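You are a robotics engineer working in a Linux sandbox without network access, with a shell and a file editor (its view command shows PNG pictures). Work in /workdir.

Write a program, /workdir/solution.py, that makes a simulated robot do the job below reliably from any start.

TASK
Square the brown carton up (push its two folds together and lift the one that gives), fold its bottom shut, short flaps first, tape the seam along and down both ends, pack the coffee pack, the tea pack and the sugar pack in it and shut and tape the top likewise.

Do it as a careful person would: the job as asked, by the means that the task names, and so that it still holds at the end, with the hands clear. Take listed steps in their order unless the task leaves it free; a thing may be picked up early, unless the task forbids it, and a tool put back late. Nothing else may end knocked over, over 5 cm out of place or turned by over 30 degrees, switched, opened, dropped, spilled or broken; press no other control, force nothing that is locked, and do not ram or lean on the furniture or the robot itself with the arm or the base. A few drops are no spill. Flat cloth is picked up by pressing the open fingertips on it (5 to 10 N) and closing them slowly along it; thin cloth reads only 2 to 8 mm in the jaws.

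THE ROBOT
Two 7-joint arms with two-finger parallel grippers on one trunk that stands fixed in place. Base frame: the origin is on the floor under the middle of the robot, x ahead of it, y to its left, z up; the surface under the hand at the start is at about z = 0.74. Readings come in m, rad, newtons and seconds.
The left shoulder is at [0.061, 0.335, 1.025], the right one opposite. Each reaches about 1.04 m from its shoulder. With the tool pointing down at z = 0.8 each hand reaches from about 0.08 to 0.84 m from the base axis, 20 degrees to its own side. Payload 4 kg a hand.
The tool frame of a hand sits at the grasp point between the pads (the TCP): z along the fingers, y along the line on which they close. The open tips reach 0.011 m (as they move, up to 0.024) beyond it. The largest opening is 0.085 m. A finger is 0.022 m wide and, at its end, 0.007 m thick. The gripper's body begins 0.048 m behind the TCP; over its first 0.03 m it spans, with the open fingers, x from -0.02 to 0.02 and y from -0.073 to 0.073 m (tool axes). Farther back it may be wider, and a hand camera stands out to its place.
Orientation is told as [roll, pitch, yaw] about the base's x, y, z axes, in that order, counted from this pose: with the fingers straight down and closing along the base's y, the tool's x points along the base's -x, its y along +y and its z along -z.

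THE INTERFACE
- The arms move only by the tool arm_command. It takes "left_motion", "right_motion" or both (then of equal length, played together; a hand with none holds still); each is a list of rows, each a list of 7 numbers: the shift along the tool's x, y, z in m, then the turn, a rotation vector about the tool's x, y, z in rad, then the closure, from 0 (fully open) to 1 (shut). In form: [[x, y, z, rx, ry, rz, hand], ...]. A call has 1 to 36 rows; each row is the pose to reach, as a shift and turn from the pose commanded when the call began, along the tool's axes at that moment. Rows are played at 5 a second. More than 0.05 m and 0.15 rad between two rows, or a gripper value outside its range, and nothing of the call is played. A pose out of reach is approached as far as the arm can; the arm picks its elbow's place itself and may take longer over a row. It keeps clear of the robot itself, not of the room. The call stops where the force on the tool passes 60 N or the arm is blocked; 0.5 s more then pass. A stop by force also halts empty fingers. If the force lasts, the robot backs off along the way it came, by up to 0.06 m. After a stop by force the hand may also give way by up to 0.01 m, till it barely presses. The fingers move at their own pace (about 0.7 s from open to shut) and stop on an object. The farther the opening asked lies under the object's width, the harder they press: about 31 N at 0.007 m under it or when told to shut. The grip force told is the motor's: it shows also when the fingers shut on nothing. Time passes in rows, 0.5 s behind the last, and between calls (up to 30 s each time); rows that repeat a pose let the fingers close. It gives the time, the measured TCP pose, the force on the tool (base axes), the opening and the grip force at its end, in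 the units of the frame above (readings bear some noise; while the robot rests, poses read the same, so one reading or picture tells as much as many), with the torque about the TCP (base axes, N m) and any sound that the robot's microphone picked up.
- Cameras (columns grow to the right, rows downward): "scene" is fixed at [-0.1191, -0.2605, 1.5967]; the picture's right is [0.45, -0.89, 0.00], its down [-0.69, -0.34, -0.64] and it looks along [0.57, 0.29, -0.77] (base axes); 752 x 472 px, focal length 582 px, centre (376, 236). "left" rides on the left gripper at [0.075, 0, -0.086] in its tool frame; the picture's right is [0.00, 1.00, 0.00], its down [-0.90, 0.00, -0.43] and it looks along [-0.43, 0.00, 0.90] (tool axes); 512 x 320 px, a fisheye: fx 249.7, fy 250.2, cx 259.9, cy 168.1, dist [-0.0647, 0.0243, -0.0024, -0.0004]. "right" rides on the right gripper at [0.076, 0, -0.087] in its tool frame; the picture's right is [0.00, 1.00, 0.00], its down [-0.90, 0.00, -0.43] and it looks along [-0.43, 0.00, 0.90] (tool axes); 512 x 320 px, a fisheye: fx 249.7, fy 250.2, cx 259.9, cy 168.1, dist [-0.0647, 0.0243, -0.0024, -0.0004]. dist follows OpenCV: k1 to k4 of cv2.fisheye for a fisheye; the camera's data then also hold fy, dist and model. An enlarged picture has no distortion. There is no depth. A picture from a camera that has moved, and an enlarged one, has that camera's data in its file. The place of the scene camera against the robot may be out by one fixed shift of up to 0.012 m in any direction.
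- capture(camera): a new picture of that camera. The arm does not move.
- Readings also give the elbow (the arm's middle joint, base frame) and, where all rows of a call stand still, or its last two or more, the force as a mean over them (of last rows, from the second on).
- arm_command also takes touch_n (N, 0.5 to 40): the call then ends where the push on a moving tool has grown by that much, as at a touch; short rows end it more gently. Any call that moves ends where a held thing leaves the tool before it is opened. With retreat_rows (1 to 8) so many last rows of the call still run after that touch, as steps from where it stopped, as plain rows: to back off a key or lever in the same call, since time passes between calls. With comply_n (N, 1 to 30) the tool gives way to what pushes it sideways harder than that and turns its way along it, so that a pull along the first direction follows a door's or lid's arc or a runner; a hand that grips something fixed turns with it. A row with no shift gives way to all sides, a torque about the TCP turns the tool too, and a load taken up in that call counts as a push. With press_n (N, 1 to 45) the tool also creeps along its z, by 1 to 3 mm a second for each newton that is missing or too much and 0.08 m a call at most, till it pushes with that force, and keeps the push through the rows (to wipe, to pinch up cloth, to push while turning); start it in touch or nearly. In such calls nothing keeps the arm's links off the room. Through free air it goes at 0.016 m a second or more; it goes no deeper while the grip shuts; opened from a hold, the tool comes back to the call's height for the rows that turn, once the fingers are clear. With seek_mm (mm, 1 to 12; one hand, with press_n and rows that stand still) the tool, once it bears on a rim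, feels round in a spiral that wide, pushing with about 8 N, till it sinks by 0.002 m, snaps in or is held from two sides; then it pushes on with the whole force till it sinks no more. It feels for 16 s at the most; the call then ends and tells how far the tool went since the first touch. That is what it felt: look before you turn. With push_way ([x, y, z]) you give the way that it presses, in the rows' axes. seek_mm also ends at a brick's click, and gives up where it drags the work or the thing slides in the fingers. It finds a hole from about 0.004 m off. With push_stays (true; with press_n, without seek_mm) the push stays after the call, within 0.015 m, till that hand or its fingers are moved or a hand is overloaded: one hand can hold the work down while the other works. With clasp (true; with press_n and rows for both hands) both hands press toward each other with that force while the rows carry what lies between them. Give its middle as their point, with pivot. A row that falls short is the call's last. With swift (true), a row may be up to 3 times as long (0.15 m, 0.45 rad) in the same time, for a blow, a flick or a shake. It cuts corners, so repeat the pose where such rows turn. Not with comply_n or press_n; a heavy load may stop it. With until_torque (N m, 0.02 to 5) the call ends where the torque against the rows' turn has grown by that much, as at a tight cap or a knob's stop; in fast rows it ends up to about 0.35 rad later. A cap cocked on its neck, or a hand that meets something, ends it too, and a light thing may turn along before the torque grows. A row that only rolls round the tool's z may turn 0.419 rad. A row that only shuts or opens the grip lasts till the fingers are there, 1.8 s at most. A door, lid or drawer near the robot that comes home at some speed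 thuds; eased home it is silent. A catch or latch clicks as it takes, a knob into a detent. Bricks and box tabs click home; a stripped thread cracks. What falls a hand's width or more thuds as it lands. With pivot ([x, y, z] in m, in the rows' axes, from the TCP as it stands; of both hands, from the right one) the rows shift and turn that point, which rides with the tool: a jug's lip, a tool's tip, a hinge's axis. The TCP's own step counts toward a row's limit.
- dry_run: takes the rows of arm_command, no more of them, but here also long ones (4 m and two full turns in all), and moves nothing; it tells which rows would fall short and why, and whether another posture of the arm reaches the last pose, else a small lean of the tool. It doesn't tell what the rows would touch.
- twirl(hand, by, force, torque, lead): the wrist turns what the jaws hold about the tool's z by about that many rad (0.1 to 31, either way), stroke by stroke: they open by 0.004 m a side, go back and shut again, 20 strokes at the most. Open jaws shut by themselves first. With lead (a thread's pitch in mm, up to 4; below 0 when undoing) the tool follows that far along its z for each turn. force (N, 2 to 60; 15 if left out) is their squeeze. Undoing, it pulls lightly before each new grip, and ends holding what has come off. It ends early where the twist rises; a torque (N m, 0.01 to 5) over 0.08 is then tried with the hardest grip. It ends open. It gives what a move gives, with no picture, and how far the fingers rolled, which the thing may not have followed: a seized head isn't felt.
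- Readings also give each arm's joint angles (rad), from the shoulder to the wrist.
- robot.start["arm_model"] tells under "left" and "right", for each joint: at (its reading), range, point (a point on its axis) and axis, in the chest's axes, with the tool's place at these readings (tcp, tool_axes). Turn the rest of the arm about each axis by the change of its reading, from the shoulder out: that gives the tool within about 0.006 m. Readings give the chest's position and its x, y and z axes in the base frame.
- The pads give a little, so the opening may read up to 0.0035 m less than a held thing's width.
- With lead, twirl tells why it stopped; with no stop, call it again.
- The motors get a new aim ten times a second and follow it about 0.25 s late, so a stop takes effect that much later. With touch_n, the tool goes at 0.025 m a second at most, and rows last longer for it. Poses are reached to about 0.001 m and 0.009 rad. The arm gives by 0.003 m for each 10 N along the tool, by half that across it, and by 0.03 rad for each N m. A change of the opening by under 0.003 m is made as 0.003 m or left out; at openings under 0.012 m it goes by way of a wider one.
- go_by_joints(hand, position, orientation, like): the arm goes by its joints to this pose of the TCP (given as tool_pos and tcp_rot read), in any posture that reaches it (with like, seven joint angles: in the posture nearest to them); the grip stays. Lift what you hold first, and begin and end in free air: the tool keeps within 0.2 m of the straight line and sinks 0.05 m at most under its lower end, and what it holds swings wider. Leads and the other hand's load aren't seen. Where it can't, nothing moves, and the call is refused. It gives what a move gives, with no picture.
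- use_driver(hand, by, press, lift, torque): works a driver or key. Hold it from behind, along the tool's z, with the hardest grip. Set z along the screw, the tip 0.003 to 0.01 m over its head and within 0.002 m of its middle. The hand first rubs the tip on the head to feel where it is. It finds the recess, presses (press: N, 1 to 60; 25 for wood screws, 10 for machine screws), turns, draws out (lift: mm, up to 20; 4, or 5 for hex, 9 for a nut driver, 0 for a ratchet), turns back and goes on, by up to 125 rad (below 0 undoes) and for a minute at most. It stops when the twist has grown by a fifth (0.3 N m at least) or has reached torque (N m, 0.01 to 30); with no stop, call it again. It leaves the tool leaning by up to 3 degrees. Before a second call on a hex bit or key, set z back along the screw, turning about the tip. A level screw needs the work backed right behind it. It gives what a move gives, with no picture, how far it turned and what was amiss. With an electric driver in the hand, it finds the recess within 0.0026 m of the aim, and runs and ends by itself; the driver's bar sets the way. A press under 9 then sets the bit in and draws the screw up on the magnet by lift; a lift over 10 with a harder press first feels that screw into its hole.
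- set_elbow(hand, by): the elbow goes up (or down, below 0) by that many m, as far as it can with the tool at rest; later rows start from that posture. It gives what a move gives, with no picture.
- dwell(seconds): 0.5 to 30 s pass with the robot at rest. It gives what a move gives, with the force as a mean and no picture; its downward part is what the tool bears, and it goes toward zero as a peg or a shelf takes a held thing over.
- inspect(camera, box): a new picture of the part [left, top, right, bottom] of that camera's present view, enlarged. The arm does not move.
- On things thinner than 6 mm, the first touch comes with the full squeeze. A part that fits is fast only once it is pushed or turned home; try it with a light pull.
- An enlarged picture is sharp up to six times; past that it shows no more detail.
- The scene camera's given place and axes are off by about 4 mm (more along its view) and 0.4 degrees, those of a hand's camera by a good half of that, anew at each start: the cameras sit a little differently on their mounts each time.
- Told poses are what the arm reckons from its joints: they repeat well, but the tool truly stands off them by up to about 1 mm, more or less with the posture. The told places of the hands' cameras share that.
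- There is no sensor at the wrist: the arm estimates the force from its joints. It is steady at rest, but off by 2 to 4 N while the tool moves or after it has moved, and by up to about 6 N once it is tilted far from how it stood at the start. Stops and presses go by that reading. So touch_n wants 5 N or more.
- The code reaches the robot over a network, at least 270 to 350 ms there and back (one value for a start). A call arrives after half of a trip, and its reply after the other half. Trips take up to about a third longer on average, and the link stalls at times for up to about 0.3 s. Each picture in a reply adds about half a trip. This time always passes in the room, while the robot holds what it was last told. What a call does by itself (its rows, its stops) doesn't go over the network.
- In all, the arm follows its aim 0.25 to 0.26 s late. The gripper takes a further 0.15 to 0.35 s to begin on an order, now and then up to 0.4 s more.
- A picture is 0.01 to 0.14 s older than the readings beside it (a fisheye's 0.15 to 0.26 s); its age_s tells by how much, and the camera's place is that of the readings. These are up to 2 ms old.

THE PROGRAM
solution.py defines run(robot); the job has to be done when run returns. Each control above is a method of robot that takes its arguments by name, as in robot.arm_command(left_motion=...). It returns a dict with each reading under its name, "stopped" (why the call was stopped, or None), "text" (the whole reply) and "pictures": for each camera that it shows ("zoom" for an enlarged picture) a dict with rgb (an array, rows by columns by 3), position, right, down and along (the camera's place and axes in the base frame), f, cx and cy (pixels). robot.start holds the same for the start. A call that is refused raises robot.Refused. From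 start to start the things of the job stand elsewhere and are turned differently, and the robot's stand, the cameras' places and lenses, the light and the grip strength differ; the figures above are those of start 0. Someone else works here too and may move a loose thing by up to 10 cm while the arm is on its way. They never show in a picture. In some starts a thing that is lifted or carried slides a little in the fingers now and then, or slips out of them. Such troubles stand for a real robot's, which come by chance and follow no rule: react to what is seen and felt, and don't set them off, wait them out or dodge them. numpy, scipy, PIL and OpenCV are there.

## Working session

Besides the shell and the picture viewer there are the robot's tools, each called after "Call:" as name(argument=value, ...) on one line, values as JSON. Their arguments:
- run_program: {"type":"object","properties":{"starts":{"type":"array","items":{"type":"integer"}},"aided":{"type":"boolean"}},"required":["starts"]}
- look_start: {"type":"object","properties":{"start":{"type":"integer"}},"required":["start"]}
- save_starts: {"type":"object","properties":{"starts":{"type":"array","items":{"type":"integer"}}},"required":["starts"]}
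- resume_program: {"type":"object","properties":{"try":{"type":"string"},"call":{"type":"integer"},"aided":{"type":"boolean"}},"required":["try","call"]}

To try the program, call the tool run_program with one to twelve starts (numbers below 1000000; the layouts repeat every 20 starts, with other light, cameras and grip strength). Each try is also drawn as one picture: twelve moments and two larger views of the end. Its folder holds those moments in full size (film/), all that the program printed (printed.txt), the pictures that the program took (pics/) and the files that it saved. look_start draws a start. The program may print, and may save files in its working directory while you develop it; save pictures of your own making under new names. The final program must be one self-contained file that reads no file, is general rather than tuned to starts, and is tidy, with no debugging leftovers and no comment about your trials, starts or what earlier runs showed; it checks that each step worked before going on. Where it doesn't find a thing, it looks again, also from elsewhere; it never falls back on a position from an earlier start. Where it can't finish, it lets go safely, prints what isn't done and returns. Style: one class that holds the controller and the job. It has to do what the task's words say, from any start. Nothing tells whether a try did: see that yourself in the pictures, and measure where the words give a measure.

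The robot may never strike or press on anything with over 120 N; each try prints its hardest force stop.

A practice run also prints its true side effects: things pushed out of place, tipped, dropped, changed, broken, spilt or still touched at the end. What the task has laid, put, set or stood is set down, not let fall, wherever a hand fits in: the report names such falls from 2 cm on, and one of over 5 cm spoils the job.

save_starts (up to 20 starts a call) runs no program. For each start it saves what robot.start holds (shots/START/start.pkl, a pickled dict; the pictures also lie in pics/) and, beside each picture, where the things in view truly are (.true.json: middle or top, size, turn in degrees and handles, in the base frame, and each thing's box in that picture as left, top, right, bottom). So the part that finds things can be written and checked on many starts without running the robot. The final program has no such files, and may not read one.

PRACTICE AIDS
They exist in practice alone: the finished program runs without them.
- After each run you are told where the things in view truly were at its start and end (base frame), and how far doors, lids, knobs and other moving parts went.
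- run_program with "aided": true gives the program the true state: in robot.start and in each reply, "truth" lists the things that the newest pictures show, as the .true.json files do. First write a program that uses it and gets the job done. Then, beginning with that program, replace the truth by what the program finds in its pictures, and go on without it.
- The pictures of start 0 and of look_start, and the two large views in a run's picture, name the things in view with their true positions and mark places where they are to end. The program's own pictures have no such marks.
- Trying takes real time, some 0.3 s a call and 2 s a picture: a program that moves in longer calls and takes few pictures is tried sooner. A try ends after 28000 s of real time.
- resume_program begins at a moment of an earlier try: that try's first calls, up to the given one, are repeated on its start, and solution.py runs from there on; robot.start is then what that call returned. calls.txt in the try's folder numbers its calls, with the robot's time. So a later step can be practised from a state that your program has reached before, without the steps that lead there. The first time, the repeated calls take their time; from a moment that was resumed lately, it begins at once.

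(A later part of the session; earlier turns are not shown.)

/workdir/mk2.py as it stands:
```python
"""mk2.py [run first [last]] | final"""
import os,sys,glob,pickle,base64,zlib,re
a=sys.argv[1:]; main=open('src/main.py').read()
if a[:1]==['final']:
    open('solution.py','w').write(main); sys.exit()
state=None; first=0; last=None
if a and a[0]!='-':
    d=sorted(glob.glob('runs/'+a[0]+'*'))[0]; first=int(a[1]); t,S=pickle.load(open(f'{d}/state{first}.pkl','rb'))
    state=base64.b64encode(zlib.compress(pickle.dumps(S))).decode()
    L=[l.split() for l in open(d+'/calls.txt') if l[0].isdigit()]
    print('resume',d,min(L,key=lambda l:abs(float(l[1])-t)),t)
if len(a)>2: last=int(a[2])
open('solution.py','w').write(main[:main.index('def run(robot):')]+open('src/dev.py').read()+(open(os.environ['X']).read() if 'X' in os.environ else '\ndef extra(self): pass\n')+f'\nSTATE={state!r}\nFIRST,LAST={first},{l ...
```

Call:
run_program(starts=[305,145,165,105,188,180,320,327], aided=true)

```text
start 305: the program ran to its end; ended at 1734 s after 615 calls; force stops 0; side effects: none; picture: runs/069_start305/film.png
truly, at the start (base frame, m): brown carton middle [0.446, -0.055, 0.742], turned -76.0 degrees; coffee pack middle [0.324, 0.219, 0.76], turned 125.0 degrees; brown carton inside top [0.403, -0.066, 0.813], turned -76.0 degrees; tea pack middle [0.453, 0.132, 0.759], turned -40.0 degrees; sugar pack middle [0.668, 0.156, 0.756], turned 117.0 degrees; brown carton back wall middle [0.48, -0.191, 0.751], turned to 178.0 degrees (shut 90.0, open 0.0); brown carton back bottom flap middle [0.396, -0.212, 0.751], turned to 0.0 degrees (shut 90.0, open 0.0); brown carton left wall middle [0.438, -0.026, 0.748], turned to 2.0 degrees (shut 90.0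, open 0.0); brown carton front bottom flap middle [0.362, -0.077, 0.742], turned to 0.0 degrees (shut 90.0, open 0.0); brown carton left bottom flap middle [0.359, -0.046, 0.748], turned to 0.0 degrees (shut 90.0, open 0.0); serving board middle [0.48, 0.465, 0.748], turned -90.0 degrees; brown carton back top flap middle [0.564, -0.17, 0.751], turned to 0.0 degrees (shut 90.0, open 0.0); brown carton front top flap middle [0.53, -0.034, 0.742], turned to 0.0 degrees (shut 90.0, open 0.0); brown carton left top flap middle [0.518, -0.006, 0.748], turned to 0.0 degrees (shut 90.0, open 0.0); carton leaflet middle [0.766, -0.149, 0.873], turned -92.0 degrees; red tape gun middle [0.457, -0.407, 0.769], turned 0.0 degrees
truly, at the end (base frame, m): brown carton middle [0.522, -0.05, 0.792], turned -91.0 degrees; brown carton right top flap middle [0.448, -0.117, 0.839], turned to 89.9 degrees (shut 90.0, open 0.0); brown carton left top flap middle [0.452, 0.015, 0.839], turned to 89.9 degrees (shut 90.0, open 0.0); brown carton right wall middle [0.449, -0.153, 0.792], turned to 88.5 degrees (shut 90.0, open 0.0); brown carton left wall middle [0.452, 0.051, 0.792], turned to 88.5 degrees (shut 90.0, open 0.0); brown carton back top flap middle [0.414, -0.052, 0.843], turned to 90.2 degrees (shut 90.0, open 0.0); brown carton front top flap middle [0.486, -0.05, 0.843], turned to 90.2 degrees (shut 90.0, open 0.0); red tape gun middle [0.461, -0.415, 0.769], turned 0.0 degrees; brown carton back wall middle [0.378, -0.052, 0.792], turned to 91.5 degrees (shut 90.0, open 0.0); carton leaflet middle [0.766, -0.149, 0.873], turned -92.0 degrees
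truly, parts that move: brown carton back wall turns from 90 (shut) to 0 (open) degrees: 178 at the start, 45 to 178 on the way, 91.5 at the end; brown carton back bottom flap turns from 90 (shut) to 0 (open) degrees: 0 at the start, 0 to 90.3 on the way, 90 at the end; brown carton left wall turns from 90 (shut) to 0 (open) degrees: 2 at the start, 2 to 135 on the way, 88.5 at the end; brown carton front bottom flap turns from 90 (shut) to 0 (open) degrees: 0 at the start, 0 to 90.3 on the way, 90 at the end; brown carton left bottom flap turns from 90 (shut) to 0 (open) degrees: 0 at the start, 0 to 149.1 on the way, 89.7 at the end; brown carton back top flap turns from 90 (shut) to 0 (open) degrees: 0 at the start, 0 to 90.3 on the way, 90.2 at the end; brown carton front top flap turns from 90 (shut) to 0 (open) degrees: 0 at the start, -0.4 to 90.3 on the way, 90.2 at the end; brown carton left top flap turns from 90 (shut) to 0 (open) degrees: 0 at the start, 0 to 105.2 on the way, 89.9 at the end
The hands look for the tape gun, because the tape gun is not at its place.

start 145: the program ran to its end; ended at 1740 s after 609 calls; force stops 0; side effects: none; picture: runs/069_start145/film.png
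truly, at the start (base frame, m): brown carton middle [0.446, -0.055, 0.742], turned -76.0 degrees; coffee pack middle [0.324, 0.219, 0.76], turned 125.0 degrees; brown carton inside top [0.403, -0.066, 0.813], turned -76.0 degrees; tea pack middle [0.453, 0.132, 0.759], turned -40.0 degrees; sugar pack middle [0.668, 0.156, 0.756], turned 117.0 degrees; brown carton back wall middle [0.48, -0.191, 0.751], turned to 178.0 degrees (shut 90.0, open 0.0); brown carton back top flap middle [0.564, -0.17, 0.751], turned to 0.0 degrees (shut 90.0, open 0.0); brown carton right wall middle [0.487, -0.221, 0.744], turned to 2.0 degrees (shut 90.0, open 0.0); brown carton right top flap middle [0.567, -0.2, 0.744], turned to -0.0 degrees (shut 90.0, open 0.0); brown carton back bottom flap middle [0.396, -0.212, 0.751], turned to 0.0 degrees (shut 90.0, open 0.0); brown carton right bottom flap middle [0.407, -0.24, 0.744], turned to -0.0 degrees (shut 90.0, open 0.0); carton leaflet middle [0.766, -0.149, 0.873], turned -92.0 degrees; brown carton front top flap middle [0.53, -0.034, 0.742], turned to 0.0 degrees (shut 90.0, open 0.0); brown carton left wall middle [0.438, -0.026, 0.748], turned to 2.0 degrees (shut 90.0, open 0.0); brown carton left top flap middle [0.518, -0.006, 0.748], turned to 0.0 degrees (shut 90.0, open 0.0); brown carton front bottom flap middle [0.362, -0.077, 0.742], turned to 0.0 degrees (shut 90.0, open 0.0)
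truly, at the end (base frame, m): brown carton middle [0.522, -0.052, 0.792], turned -91.0 degrees; brown carton right top flap middle [0.447, -0.12, 0.839], turned to 89.9 degrees (shut 90.0, open 0.0); brown carton left top flap middle [0.452, 0.012, 0.839], turned to 89.9 degrees (shut 90.0, open 0.0); brown carton right wall middle [0.448, -0.156, 0.792], turned to 87.3 degrees (shut 90.0, open 0.0); brown carton left wall middle [0.451, 0.048, 0.792], turned to 87.3 degrees (shut 90.0, open 0.0); brown carton back top flap middle [0.414, -0.057, 0.843], turned to 90.2 degrees (shut 90.0, open 0.0); brown carton front top flap middle [0.486, -0.052, 0.843], turned to 90.2 degrees (shut 90.0, open 0.0); red tape gun middle [0.457, -0.416, 0.769], turned 0.0 degrees; brown carton back wall middle [0.378, -0.056, 0.792], turned to 92.7 degrees (shut 90.0, open 0.0); carton leaflet middle [0.766, -0.149, 0.873], turned -92.0 degrees
truly, parts that move: brown carton back wall turns from 90 (shut) to 0 (open) degrees: 178 at the start, 45 to 178 on the way, 92.7 at the end; brown carton back top flap turns from 90 (shut) to 0 (open) degrees: 0 at the start, 0 to 90.8 on the way, 90.2 at the end; brown carton right wall turns from 90 (shut) to 0 (open) degrees: 2 at the start, 2 to 135 on the way, 87.3 at the end; brown carton right top flap turns from 90 (shut) to 0 (open) degrees: -0 at the start, -0 to 106.6 on the way, 89.9 at the end; brown carton back bottom flap turns from 90 (shut) to 0 (open) degrees: 0 at the start, 0 to 90.4 on the way, 90 at the end; brown carton right bottom flap turns from 90 (shut) to 0 (open) degrees: -0 at the start, -0 to 148.7 on the way, 89.7 at the end; brown carton front top flap turns from 90 (shut) to 0 (open) degrees: 0 at the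 start, -0.8 to 90.3 on the way, 90.2 at the end; brown carton left wall turns from 90 (shut) to 0 (open) degrees: 2 at the start, 2 to 135 on the way, 87.3 at the end
The tea slipped out of the hand; looking for it.
The hands look for the tape gun, because the right hand lost what it held.

start 165: the program ran to its end; ended at 1549 s after 534 calls; force stops 0; side effects: none; picture: runs/069_start165/film.png
truly, at the start (base frame, m): brown carton middle [0.446, -0.055, 0.742], turned -76.0 degrees; coffee pack middle [0.324, 0.219, 0.76], turned 125.0 degrees; brown carton inside top [0.403, -0.066, 0.813], turned -76.0 degrees; tea pack middle [0.453, 0.132, 0.759], turned -40.0 degrees; sugar pack middle [0.668, 0.156, 0.756], turned 117.0 degrees; brown carton back top flap middle [0.564, -0.17, 0.751], turned to 0.0 degrees (shut 90.0, open 0.0); brown carton back wall middle [0.48, -0.191, 0.751], turned to 178.0 degrees (shut 90.0, open 0.0); brown carton front top flap middle [0.53, -0.034, 0.742], turned to 0.0 degrees (shut 90.0, open 0.0); brown carton back bottom flap middle [0.396, -0.212, 0.751], turned to 0.0 degrees (shut 90.0, open 0.0); brown carton left top flap middle [0.518, -0.006, 0.748], turned to 0.0 degrees (shut 90.0, open 0.0); brown carton left wall middle [0.438, -0.026, 0.748], turned to 2.0 degrees (shut 90.0, open 0.0); carton leaflet middle [0.766, -0.149, 0.873], turned -92.0 degrees; brown carton front bottom flap middle [0.362, -0.077, 0.742], turned to 0.0 degrees (shut 90.0, open 0.0); brown carton left bottom flap middle [0.359, -0.046, 0.748], turned to 0.0 degrees (shut 90.0, open 0.0); red tape gun middle [0.457, -0.407, 0.769], turned 0.0 degrees; serving board middle [0.48, 0.465, 0.748], turned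 -90.0 degrees
truly, at the end (base frame, m): brown carton middle [0.521, -0.051, 0.792], turned -90.0 degrees; brown carton right top flap middle [0.449, -0.118, 0.839], turned to 89.8 degrees (shut 90.0, open 0.0); brown carton left top flap middle [0.45, 0.015, 0.839], turned to 89.8 degrees (shut 90.0, open 0.0); brown carton right wall middle [0.449, -0.153, 0.792], turned to 89.5 degrees (shut 90.0, open 0.0); brown carton left wall middle [0.45, 0.05, 0.792], turned to 89.5 degrees (shut 90.0, open 0.0); brown carton back top flap middle [0.413, -0.052, 0.843], turned to 90.1 degrees (shut 90.0, open 0.0); brown carton front top flap middle [0.486, -0.051, 0.843], turned to 90.2 degrees (shut 90.0, open 0.0); red tape gun middle [0.459, -0.412, 0.769], turned 1.0 degrees; brown carton back wall middle [0.378, -0.051, 0.792], turned to 90.5 degrees (shut 90.0, open 0.0); carton leaflet middle [0.766, -0.149, 0.873], turned -92.0 degrees
truly, parts that move: brown carton back top flap turns from 90 (shut) to 0 (open) degrees: 0 at the start, -0.6 to 90.4 on the way, 90.1 at the end; brown carton back wall turns from 90 (shut) to 0 (open) degrees: 178 at the start, 45 to 178 on the way, 90.5 at the end; brown carton front top flap turns from 90 (shut) to 0 (open) degrees: 0 at the start, -1.3 to 90.3 on the way, 90.2 at the end; brown carton back bottom flap turns from 90 (shut) to 0 (open) degrees: 0 at the start, 0 to 90.3 on the way, 90 at the end; brown carton left top flap turns from 90 (shut) to 0 (open) degrees: 0 at the start, 0 to 105.2 on the way, 89.8 at the end; brown carton left wall turns from 90 (shut) to 0 (open) degrees: 2 at the start, 2 to 135 on the way, 89.5 at the end; brown carton front bottom flap turns from 90 (shut) to 0 (open) degrees: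 0 at the start, 0 to 90.3 on the way, 90 at the end; brown carton left bottom flap turns from 90 (shut) to 0 (open) degrees: 0 at the start, 0 to 149.7 on the way, 89.7 at the end
all done

start 105: the program ran to its end; ended at 1572 s after 536 calls; force stops 0; side effects: none; picture: runs/069_start105/film.png
truly, at the start (base frame, m): brown carton middle [0.446, -0.055, 0.742], turned -76.0 degrees; coffee pack middle [0.324, 0.219, 0.76], turned 125.0 degrees; brown carton inside top [0.403, -0.066, 0.813], turned -76.0 degrees; tea pack middle [0.453, 0.132, 0.759], turned -40.0 degrees; sugar pack middle [0.668, 0.156, 0.756], turned 117.0 degrees; brown carton back wall middle [0.48, -0.191, 0.751], turned to 178.0 degrees (shut 90.0, open 0.0); brown carton right wall middle [0.487, -0.221, 0.744], turned to 2.0 degrees (shut 90.0, open 0.0); brown carton back top flap middle [0.564, -0.17, 0.751], turned to 0.0 degrees (shut 90.0, open 0.0); brown carton right top flap middle [0.567, -0.2, 0.744], turned to -0.0 degrees (shut 90.0, open 0.0); brown carton back bottom flap middle [0.396, -0.212, 0.751], turned to 0.0 degrees (shut 90.0, open 0.0); brown carton right bottom flap middle [0.407, -0.24, 0.744], turned to -0.0 degrees (shut 90.0, open 0.0); red tape gun middle [0.457, -0.407, 0.769], turned 0.0 degrees; carton leaflet middle [0.766, -0.149, 0.873], turned -92.0 degrees; brown carton front top flap middle [0.53, -0.034, 0.742], turned to 0.0 degrees (shut 90.0, open 0.0); brown carton left wall middle [0.438, -0.026, 0.748], turned to 2.0 degrees (shut 90.0, open 0.0); brown carton front bottom flap middle [0.362, -0.077, 0.742], turned to 0.0 degrees (shut 90.0, open 0.0)
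truly, at the end (base frame, m): brown carton middle [0.522, -0.05, 0.792], turned -91.0 degrees; brown carton right top flap middle [0.449, -0.116, 0.839], turned to 89.9 degrees (shut 90.0, open 0.0); brown carton left top flap middle [0.451, 0.017, 0.839], turned to 89.9 degrees (shut 90.0, open 0.0); brown carton right wall middle [0.449, -0.151, 0.792], turned to 89.9 degrees (shut 90.0, open 0.0); brown carton left wall middle [0.451, 0.052, 0.792], turned to 89.9 degrees (shut 90.0, open 0.0); brown carton front top flap middle [0.486, -0.05, 0.843], turned to 90.2 degrees (shut 90.0, open 0.0); brown carton back top flap middle [0.414, -0.049, 0.843], turned to 90.2 degrees (shut 90.0, open 0.0); red tape gun middle [0.46, -0.409, 0.769], turned 0.0 degrees; brown carton back wall middle [0.378, -0.049, 0.792], turned to 90.1 degrees (shut 90.0, open 0.0); carton leaflet middle [0.766, -0.149, 0.873], turned -92.0 degrees
truly, parts that move: brown carton back wall turns from 90 (shut) to 0 (open) degrees: 178 at the start, 45 to 178 on the way, 90.1 at the end; brown carton right wall turns from 90 (shut) to 0 (open) degrees: 2 at the start, 2 to 135 on the way, 89.9 at the end; brown carton back top flap turns from 90 (shut) to 0 (open) degrees: 0 at the start, 0 to 90.3 on the way, 90.2 at the end; brown carton right top flap turns from 90 (shut) to 0 (open) degrees: -0 at the start, -0.1 to 106.5 on the way, 89.9 at the end; brown carton back bottom flap turns from 90 (shut) to 0 (open) degrees: 0 at the start, 0 to 90.3 on the way, 90 at the end; brown carton right bottom flap turns from 90 (shut) to 0 (open) degrees: -0 at the start, -0 to 149.5 on the way, 89.7 at the end; brown carton front top flap turns from 90 (shut) to 0 (open) degrees: 0 at the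 start, -2 to 90.3 on the way, 90.2 at the end; brown carton left wall turns from 90 (shut) to 0 (open) degrees: 2 at the start, 2 to 135 on the way, 89.9 at the end
all done

start 188: the program ran to its end; ended at 1821 s after 621 calls; force stops 0; side effects: none; picture: runs/069_start188/film.png
truly, at the start (base frame, m): brown carton middle [0.551, -0.068, 0.742], turned -81.0 degrees; coffee pack middle [0.409, 0.087, 0.76], turned 87.0 degrees; brown carton inside top [0.507, -0.075, 0.813], turned -81.0 degrees; tea pack middle [0.469, 0.196, 0.759], turned -149.0 degrees; sugar pack middle [0.679, 0.097, 0.756], turned -84.0 degrees; brown carton back bottom flap middle [0.489, -0.22, 0.751], turned to 0.0 degrees (shut 90.0, open 0.0); brown carton back wall middle [0.574, -0.206, 0.751], turned to 178.0 degrees (shut 90.0, open 0.0); brown carton front bottom flap middle [0.466, -0.082, 0.742], turned to 0.0 degrees (shut 90.0, open 0.0); brown carton left bottom flap middle [0.465, -0.051, 0.748], turned to 0.0 degrees (shut 90.0, open 0.0); brown carton back top flap middle [0.659, -0.192, 0.751], turned to 0.0 degrees (shut 90.0, open 0.0); brown carton left wall middle [0.546, -0.038, 0.748], turned to 2.0 degrees (shut 90.0, open 0.0); brown carton front top flap middle [0.636, -0.054, 0.742], turned to 0.0 degrees (shut 90.0, open 0.0); red tape gun middle [0.555, -0.404, 0.769], turned 26.0 degrees; brown carton left top flap middle [0.628, -0.025, 0.748], turned to 0.0 degrees (shut 90.0, open 0.0); carton leaflet middle [0.834, -0.135, 0.873], turned -90.0 degrees; serving board middle [0.53, 0.465, 0.748], turned -90.0 degrees
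truly, at the end (base frame, m): brown carton middle [0.521, -0.032, 0.792], turned -91.0 degrees; brown carton right top flap middle [0.448, -0.097, 0.839], turned to 89.8 degrees (shut 90.0, open 0.0); brown carton left top flap middle [0.45, 0.035, 0.839], turned to 89.8 degrees (shut 90.0, open 0.0); brown carton right wall middle [0.447, -0.133, 0.792], turned to 89.9 degrees (shut 90.0, open 0.0); brown carton left wall middle [0.451, 0.071, 0.792], turned to 89.9 degrees (shut 90.0, open 0.0); brown carton front top flap middle [0.485, -0.032, 0.843], turned to 90.1 degrees (shut 90.0, open 0.0); brown carton back top flap middle [0.413, -0.031, 0.843], turned to 90.1 degrees (shut 90.0, open 0.0); brown carton back wall middle [0.377, -0.03, 0.792], turned to 90.1 degrees (shut 90.0, open 0.0); red tape gun middle [0.557, -0.408, 0.769], turned 26.0 degrees
truly, parts that move: brown carton back bottom flap turns from 90 (shut) to 0 (open) degrees: 0 at the start, 0 to 90.3 on the way, 90 at the end; brown carton back wall turns from 90 (shut) to 0 (open) degrees: 178 at the start, 45 to 178 on the way, 90.1 at the end; brown carton front bottom flap turns from 90 (shut) to 0 (open) degrees: 0 at the start, 0 to 90.3 on the way, 90 at the end; brown carton left bottom flap turns from 90 (shut) to 0 (open) degrees: 0 at the start, 0 to 149.2 on the way, 89.7 at the end; brown carton back top flap turns from 90 (shut) to 0 (open) degrees: 0 at the start, -0.1 to 90.8 on the way, 90.1 at the end; brown carton left wall turns from 90 (shut) to 0 (open) degrees: 2 at the start, 2 to 135 on the way, 89.9 at the end; brown carton front top flap turns from 90 (shut) to 0 (open) degrees: 0 at the start, -1.8 to 90.3 on the way, 90.1 at the end; brown carton left top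 flap turns from 90 (shut) to 0 (open) degrees: 0 at the start, 0 to 105.3 on the way, 89.8 at the end
The hands look for the tape gun, because the tape gun is not at its place.

start 180: the program ran to its end; ended at 1573 s after 545 calls; force stops 0; side effects: none; picture: runs/069_start180/film.png
truly, at the start (base frame, m): brown carton middle [0.347, 0.003, 0.742], turned -96.0 degrees; coffee pack middle [0.525, 0.168, 0.76], turned -167.0 degrees; brown carton inside top [0.303, 0.008, 0.813], turned -96.0 degrees; tea pack middle [0.363, 0.199, 0.759], turned -129.0 degrees; sugar pack middle [0.533, 0.272, 0.756], turned 118.0 degrees; brown carton front top flap middle [0.433, -0.007, 0.742], turned to 0.0 degrees (shut 90.0, open 0.0); brown carton left top flap middle [0.432, 0.024, 0.748], turned to 0.0 degrees (shut 90.0, open 0.0); brown carton back top flap middle [0.417, -0.146, 0.751], turned to 0.0 degrees (shut 90.0, open 0.0); brown carton left wall middle [0.35, 0.033, 0.748], turned to 2.0 degrees (shut 90.0, open 0.0); brown carton back wall middle [0.331, -0.136, 0.751], turned to 178.0 degrees (shut 90.0, open 0.0); carton leaflet middle [0.706, -0.094, 0.873], turned -94.0 degrees; serving board middle [0.43, 0.515, 0.748], turned -90.0 degrees; brown carton left bottom flap middle [0.268, 0.042, 0.748], turned to 0.0 degrees (shut 90.0, open 0.0); brown carton front bottom flap middle [0.261, 0.013, 0.742], turned to 0.0 degrees (shut 90.0, open 0.0); brown carton back bottom flap middle [0.245, -0.126, 0.751], turned to 0.0 degrees (shut 90.0, open 0.0); red tape gun middle [0.405, -0.36, 0.769], turned 6.0 degrees
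truly, at the end (base frame, m): brown carton middle [0.467, 0.001, 0.792], turned -91.0 degrees; brown carton right top flap middle [0.394, -0.066, 0.839], turned to 89.9 degrees (shut 90.0, open 0.0); brown carton left top flap middle [0.397, 0.067, 0.839], turned to 89.9 degrees (shut 90.0, open 0.0); brown carton right wall middle [0.394, -0.101, 0.792], turned to 88.6 degrees (shut 90.0, open 0.0); brown carton left wall middle [0.397, 0.102, 0.792], turned to 88.6 degrees (shut 90.0, open 0.0); brown carton back top flap middle [0.359, -0.001, 0.843], turned to 90.2 degrees (shut 90.0, open 0.0); brown carton front top flap middle [0.432, 0.001, 0.843], turned to 90.2 degrees (shut 90.0, open 0.0); red tape gun middle [0.408, -0.361, 0.769], turned 5.0 degrees; brown carton back wall middle [0.323, 0.0, 0.792], turned to 91.4 degrees (shut 90.0, open 0.0); carton leaflet middle [0.706, -0.094, 0.873], turned -94.0 degrees
truly, parts that move: brown carton front top flap turns from 90 (shut) to 0 (open) degrees: 0 at the start, -0.9 to 90.3 on the way, 90.2 at the end; brown carton left top flap turns from 90 (shut) to 0 (open) degrees: 0 at the start, 0 to 104.5 on the way, 89.9 at the end; brown carton back top flap turns from 90 (shut) to 0 (open) degrees: 0 at the start, -0.2 to 91.1 on the way, 90.2 at the end; brown carton left wall turns from 90 (shut) to 0 (open) degrees: 2 at the start, 2 to 135 on the way, 88.6 at the end; brown carton back wall turns from 90 (shut) to 0 (open) degrees: 178 at the start, 45 to 178 on the way, 91.4 at the end; brown carton left bottom flap turns from 90 (shut) to 0 (open) degrees: 0 at the start, 0 to 149.4 on the way, 89.7 at the end; brown carton front bottom flap turns from 90 (shut) to 0 (open) degrees: 0 at the start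, 0 to 90.3 on the way, 90 at the end; brown carton back bottom flap turns from 90 (shut) to 0 (open) degrees: 0 at the start, 0 to 90.3 on the way, 90 at the end
all done

start 320: the program ran to its end; ended at 1594 s after 537 calls; force stops 0; side effects: none; picture: runs/069_start320/film.png
truly, at the start (base frame, m): brown carton middle [0.347, 0.003, 0.742], turned -96.0 degrees; coffee pack middle [0.525, 0.168, 0.76], turned -167.0 degrees; brown carton inside top [0.303, 0.008, 0.813], turned -96.0 degrees; tea pack middle [0.363, 0.199, 0.759], turned -129.0 degrees; sugar pack middle [0.533, 0.272, 0.756], turned 118.0 degrees; brown carton back wall middle [0.331, -0.136, 0.751], turned to 178.0 degrees (shut 90.0, open 0.0); brown carton left wall middle [0.35, 0.033, 0.748], turned to 2.0 degrees (shut 90.0, open 0.0); brown carton left top flap middle [0.432, 0.024, 0.748], turned to 0.0 degrees (shut 90.0, open 0.0); brown carton back top flap middle [0.417, -0.146, 0.751], turned to 0.0 degrees (shut 90.0, open 0.0); brown carton front top flap middle [0.433, -0.007, 0.742], turned to 0.0 degrees (shut 90.0, open 0.0); brown carton left bottom flap middle [0.268, 0.042, 0.748], turned to 0.0 degrees (shut 90.0, open 0.0); brown carton back bottom flap middle [0.245, -0.126, 0.751], turned to 0.0 degrees (shut 90.0, open 0.0); brown carton front bottom flap middle [0.261, 0.013, 0.742], turned to 0.0 degrees (shut 90.0, open 0.0); serving board middle [0.43, 0.515, 0.748], turned -90.0 degrees; carton leaflet middle [0.706, -0.094, 0.873], turned -94.0 degrees; red tape gun middle [0.405, -0.36, 0.769], turned 6.0 degrees
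truly, at the end (base frame, m): brown carton middle [0.467, -0.002, 0.792], turned -91.0 degrees; brown carton right top flap middle [0.394, -0.067, 0.839], turned to 89.9 degrees (shut 90.0, open 0.0); brown carton left top flap middle [0.397, 0.065, 0.839], turned to 89.9 degrees (shut 90.0, open 0.0); brown carton right wall middle [0.393, -0.103, 0.792], turned to 89.4 degrees (shut 90.0, open 0.0); brown carton left wall middle [0.397, 0.101, 0.792], turned to 89.4 degrees (shut 90.0, open 0.0); brown carton back top flap middle [0.359, -0.001, 0.843], turned to 90.2 degrees (shut 90.0, open 0.0); brown carton front top flap middle [0.431, -0.001, 0.843], turned to 90.2 degrees (shut 90.0, open 0.0); red tape gun middle [0.407, -0.365, 0.769], turned 6.0 degrees; brown carton back wall middle [0.323, 0.0, 0.792], turned to 90.7 degrees (shut 90.0, open 0.0); carton leaflet middle [0.706, -0.094, 0.873], turned -94.0 degrees
truly, parts that move: brown carton back wall turns from 90 (shut) to 0 (open) degrees: 178 at the start, 45 to 178 on the way, 90.7 at the end; brown carton left wall turns from 90 (shut) to 0 (open) degrees: 2 at the start, 2 to 135 on the way, 89.4 at the end; brown carton left top flap turns from 90 (shut) to 0 (open) degrees: 0 at the start, 0 to 105.1 on the way, 89.9 at the end; brown carton back top flap turns from 90 (shut) to 0 (open) degrees: 0 at the start, -0.3 to 91.3 on the way, 90.2 at the end; brown carton front top flap turns from 90 (shut) to 0 (open) degrees: 0 at the start, -0.8 to 90.3 on the way, 90.2 at the end; brown carton left bottom flap turns from 90 (shut) to 0 (open) degrees: 0 at the start, 0 to 150 on the way, 89.7 at the end; brown carton back bottom flap turns from 90 (shut) to 0 (open) degrees: 0 at the start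, 0 to 90.3 on the way, 90 at the end; brown carton front bottom flap turns from 90 (shut) to 0 (open) degrees: 0 at the start, 0 to 90.3 on the way, 90 at the end
all done

start 327: the program ran to its end; ended at 1661 s after 557 calls; force stops 0; side effects: none; picture: runs/069_start327/film.png
truly, at the start (base frame, m): brown carton middle [0.493, -0.123, 0.742], turned -54.0 degrees; coffee pack middle [0.43, 0.086, 0.76], turned -125.0 degrees; brown carton inside top [0.456, -0.149, 0.813], turned -54.0 degrees; tea pack middle [0.608, 0.074, 0.759], turned 173.0 degrees; sugar pack middle [0.652, 0.199, 0.756], turned 62.0 degrees; brown carton back bottom flap middle [0.504, -0.287, 0.751], turned to 0.0 degrees (shut 90.0, open 0.0); brown carton back wall middle [0.574, -0.237, 0.751], turned to 178.0 degrees (shut 90.0, open 0.0); brown carton front bottom flap middle [0.422, -0.173, 0.742], turned to 0.0 degrees (shut 90.0, open 0.0); brown carton left bottom flap middle [0.408, -0.147, 0.748], turned to 0.0 degrees (shut 90.0, open 0.0); brown carton left wall middle [0.475, -0.099, 0.748], turned to 2.0 degrees (shut 90.0, open 0.0); brown carton back top flap middle [0.644, -0.187, 0.751], turned to 0.0 degrees (shut 90.0, open 0.0); brown carton front top flap middle [0.563, -0.073, 0.742], turned to 0.0 degrees (shut 90.0, open 0.0); brown carton left top flap middle [0.542, -0.051, 0.748], turned to 0.0 degrees (shut 90.0, open 0.0); serving board middle [0.58, 0.415, 0.748], turned -90.0 degrees; carton leaflet middle [0.85, -0.133, 0.873], turned -84.0 degrees; red tape gun middle [0.68, -0.52, 0.769], turned 9.0 degrees
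truly, at the end (base frame, m): brown carton middle [0.556, -0.113, 0.792], turned -90.0 degrees; brown carton left top flap middle [0.486, -0.049, 0.839], turned to 89.9 degrees (shut 90.0, open 0.0); brown carton right top flap middle [0.483, -0.181, 0.839], turned to 89.9 degrees (shut 90.0, open 0.0); brown carton left wall middle [0.485, -0.013, 0.792], turned to 88.2 degrees (shut 90.0, open 0.0); brown carton right wall middle [0.483, -0.217, 0.792], turned to 88.2 degrees (shut 90.0, open 0.0); brown carton front top flap middle [0.52, -0.113, 0.843], turned to 90.2 degrees (shut 90.0, open 0.0); brown carton back top flap middle [0.448, -0.117, 0.843], turned to 90.2 degrees (shut 90.0, open 0.0); brown carton back wall middle [0.412, -0.116, 0.792], turned to 91.8 degrees (shut 90.0, open 0.0); red tape gun middle [0.677, -0.524, 0.769], turned 9.0 degrees
truly, parts that move: brown carton back bottom flap turns from 90 (shut) to 0 (open) degrees: 0 at the start, 0 to 90.3 on the way, 90 at the end; brown carton back wall turns from 90 (shut) to 0 (open) degrees: 178 at the start, 45 to 178 on the way, 91.8 at the end; brown carton front bottom flap turns from 90 (shut) to 0 (open) degrees: 0 at the start, 0 to 90.3 on the way, 90 at the end; brown carton left bottom flap turns from 90 (shut) to 0 (open) degrees: 0 at the start, 0 to 146 on the way, 89.7 at the end; brown carton left wall turns from 90 (shut) to 0 (open) degrees: 2 at the start, 2 to 135 on the way, 88.2 at the end; brown carton back top flap turns from 90 (shut) to 0 (open) degrees: 0 at the start, -0.6 to 91 on the way, 90.2 at the end; brown carton front top flap turns from 90 (shut) to 0 (open) degrees: 0 at the start, -0.2 to 90.3 on the way, 90.2 at the end; brown carton left top flap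 turns from 90 (shut) to 0 (open) degrees: 0 at the start, 0 to 105.6 on the way, 89.9 at the end
all done
```

```bash
cd /workdir && cp src/main.py tmp/main_pre070.py && python3 mk2.py final && python3 tmp/lint.py 120; wc -l solution.py; diff solution.py src/main.py && echo same; grep -n "truth\|open(\|pickle\|imwrite" solution.py | head
```

```text
unused __init__
store only []
no doc: [('vec', 1), ('unit', 1), ('rotvec', 1), ('heading', 1), ('wrap', 1), ('moved', 1), ('closure', 1), ('morph', 1), ('run', 1), ('__init__', 22), ('call', 3), ('measured', 2), ('opening', 1), ('force', 1), ('move', 1), ('shift', 1), ('jaws', 1), ('release', 2), ('stand_aside', 1), ('look', 1), ('in_carton', 1), ('gun_at_home', 2), ('steps', 9)]
long Counter() 1515
1514 solution.py
same
```

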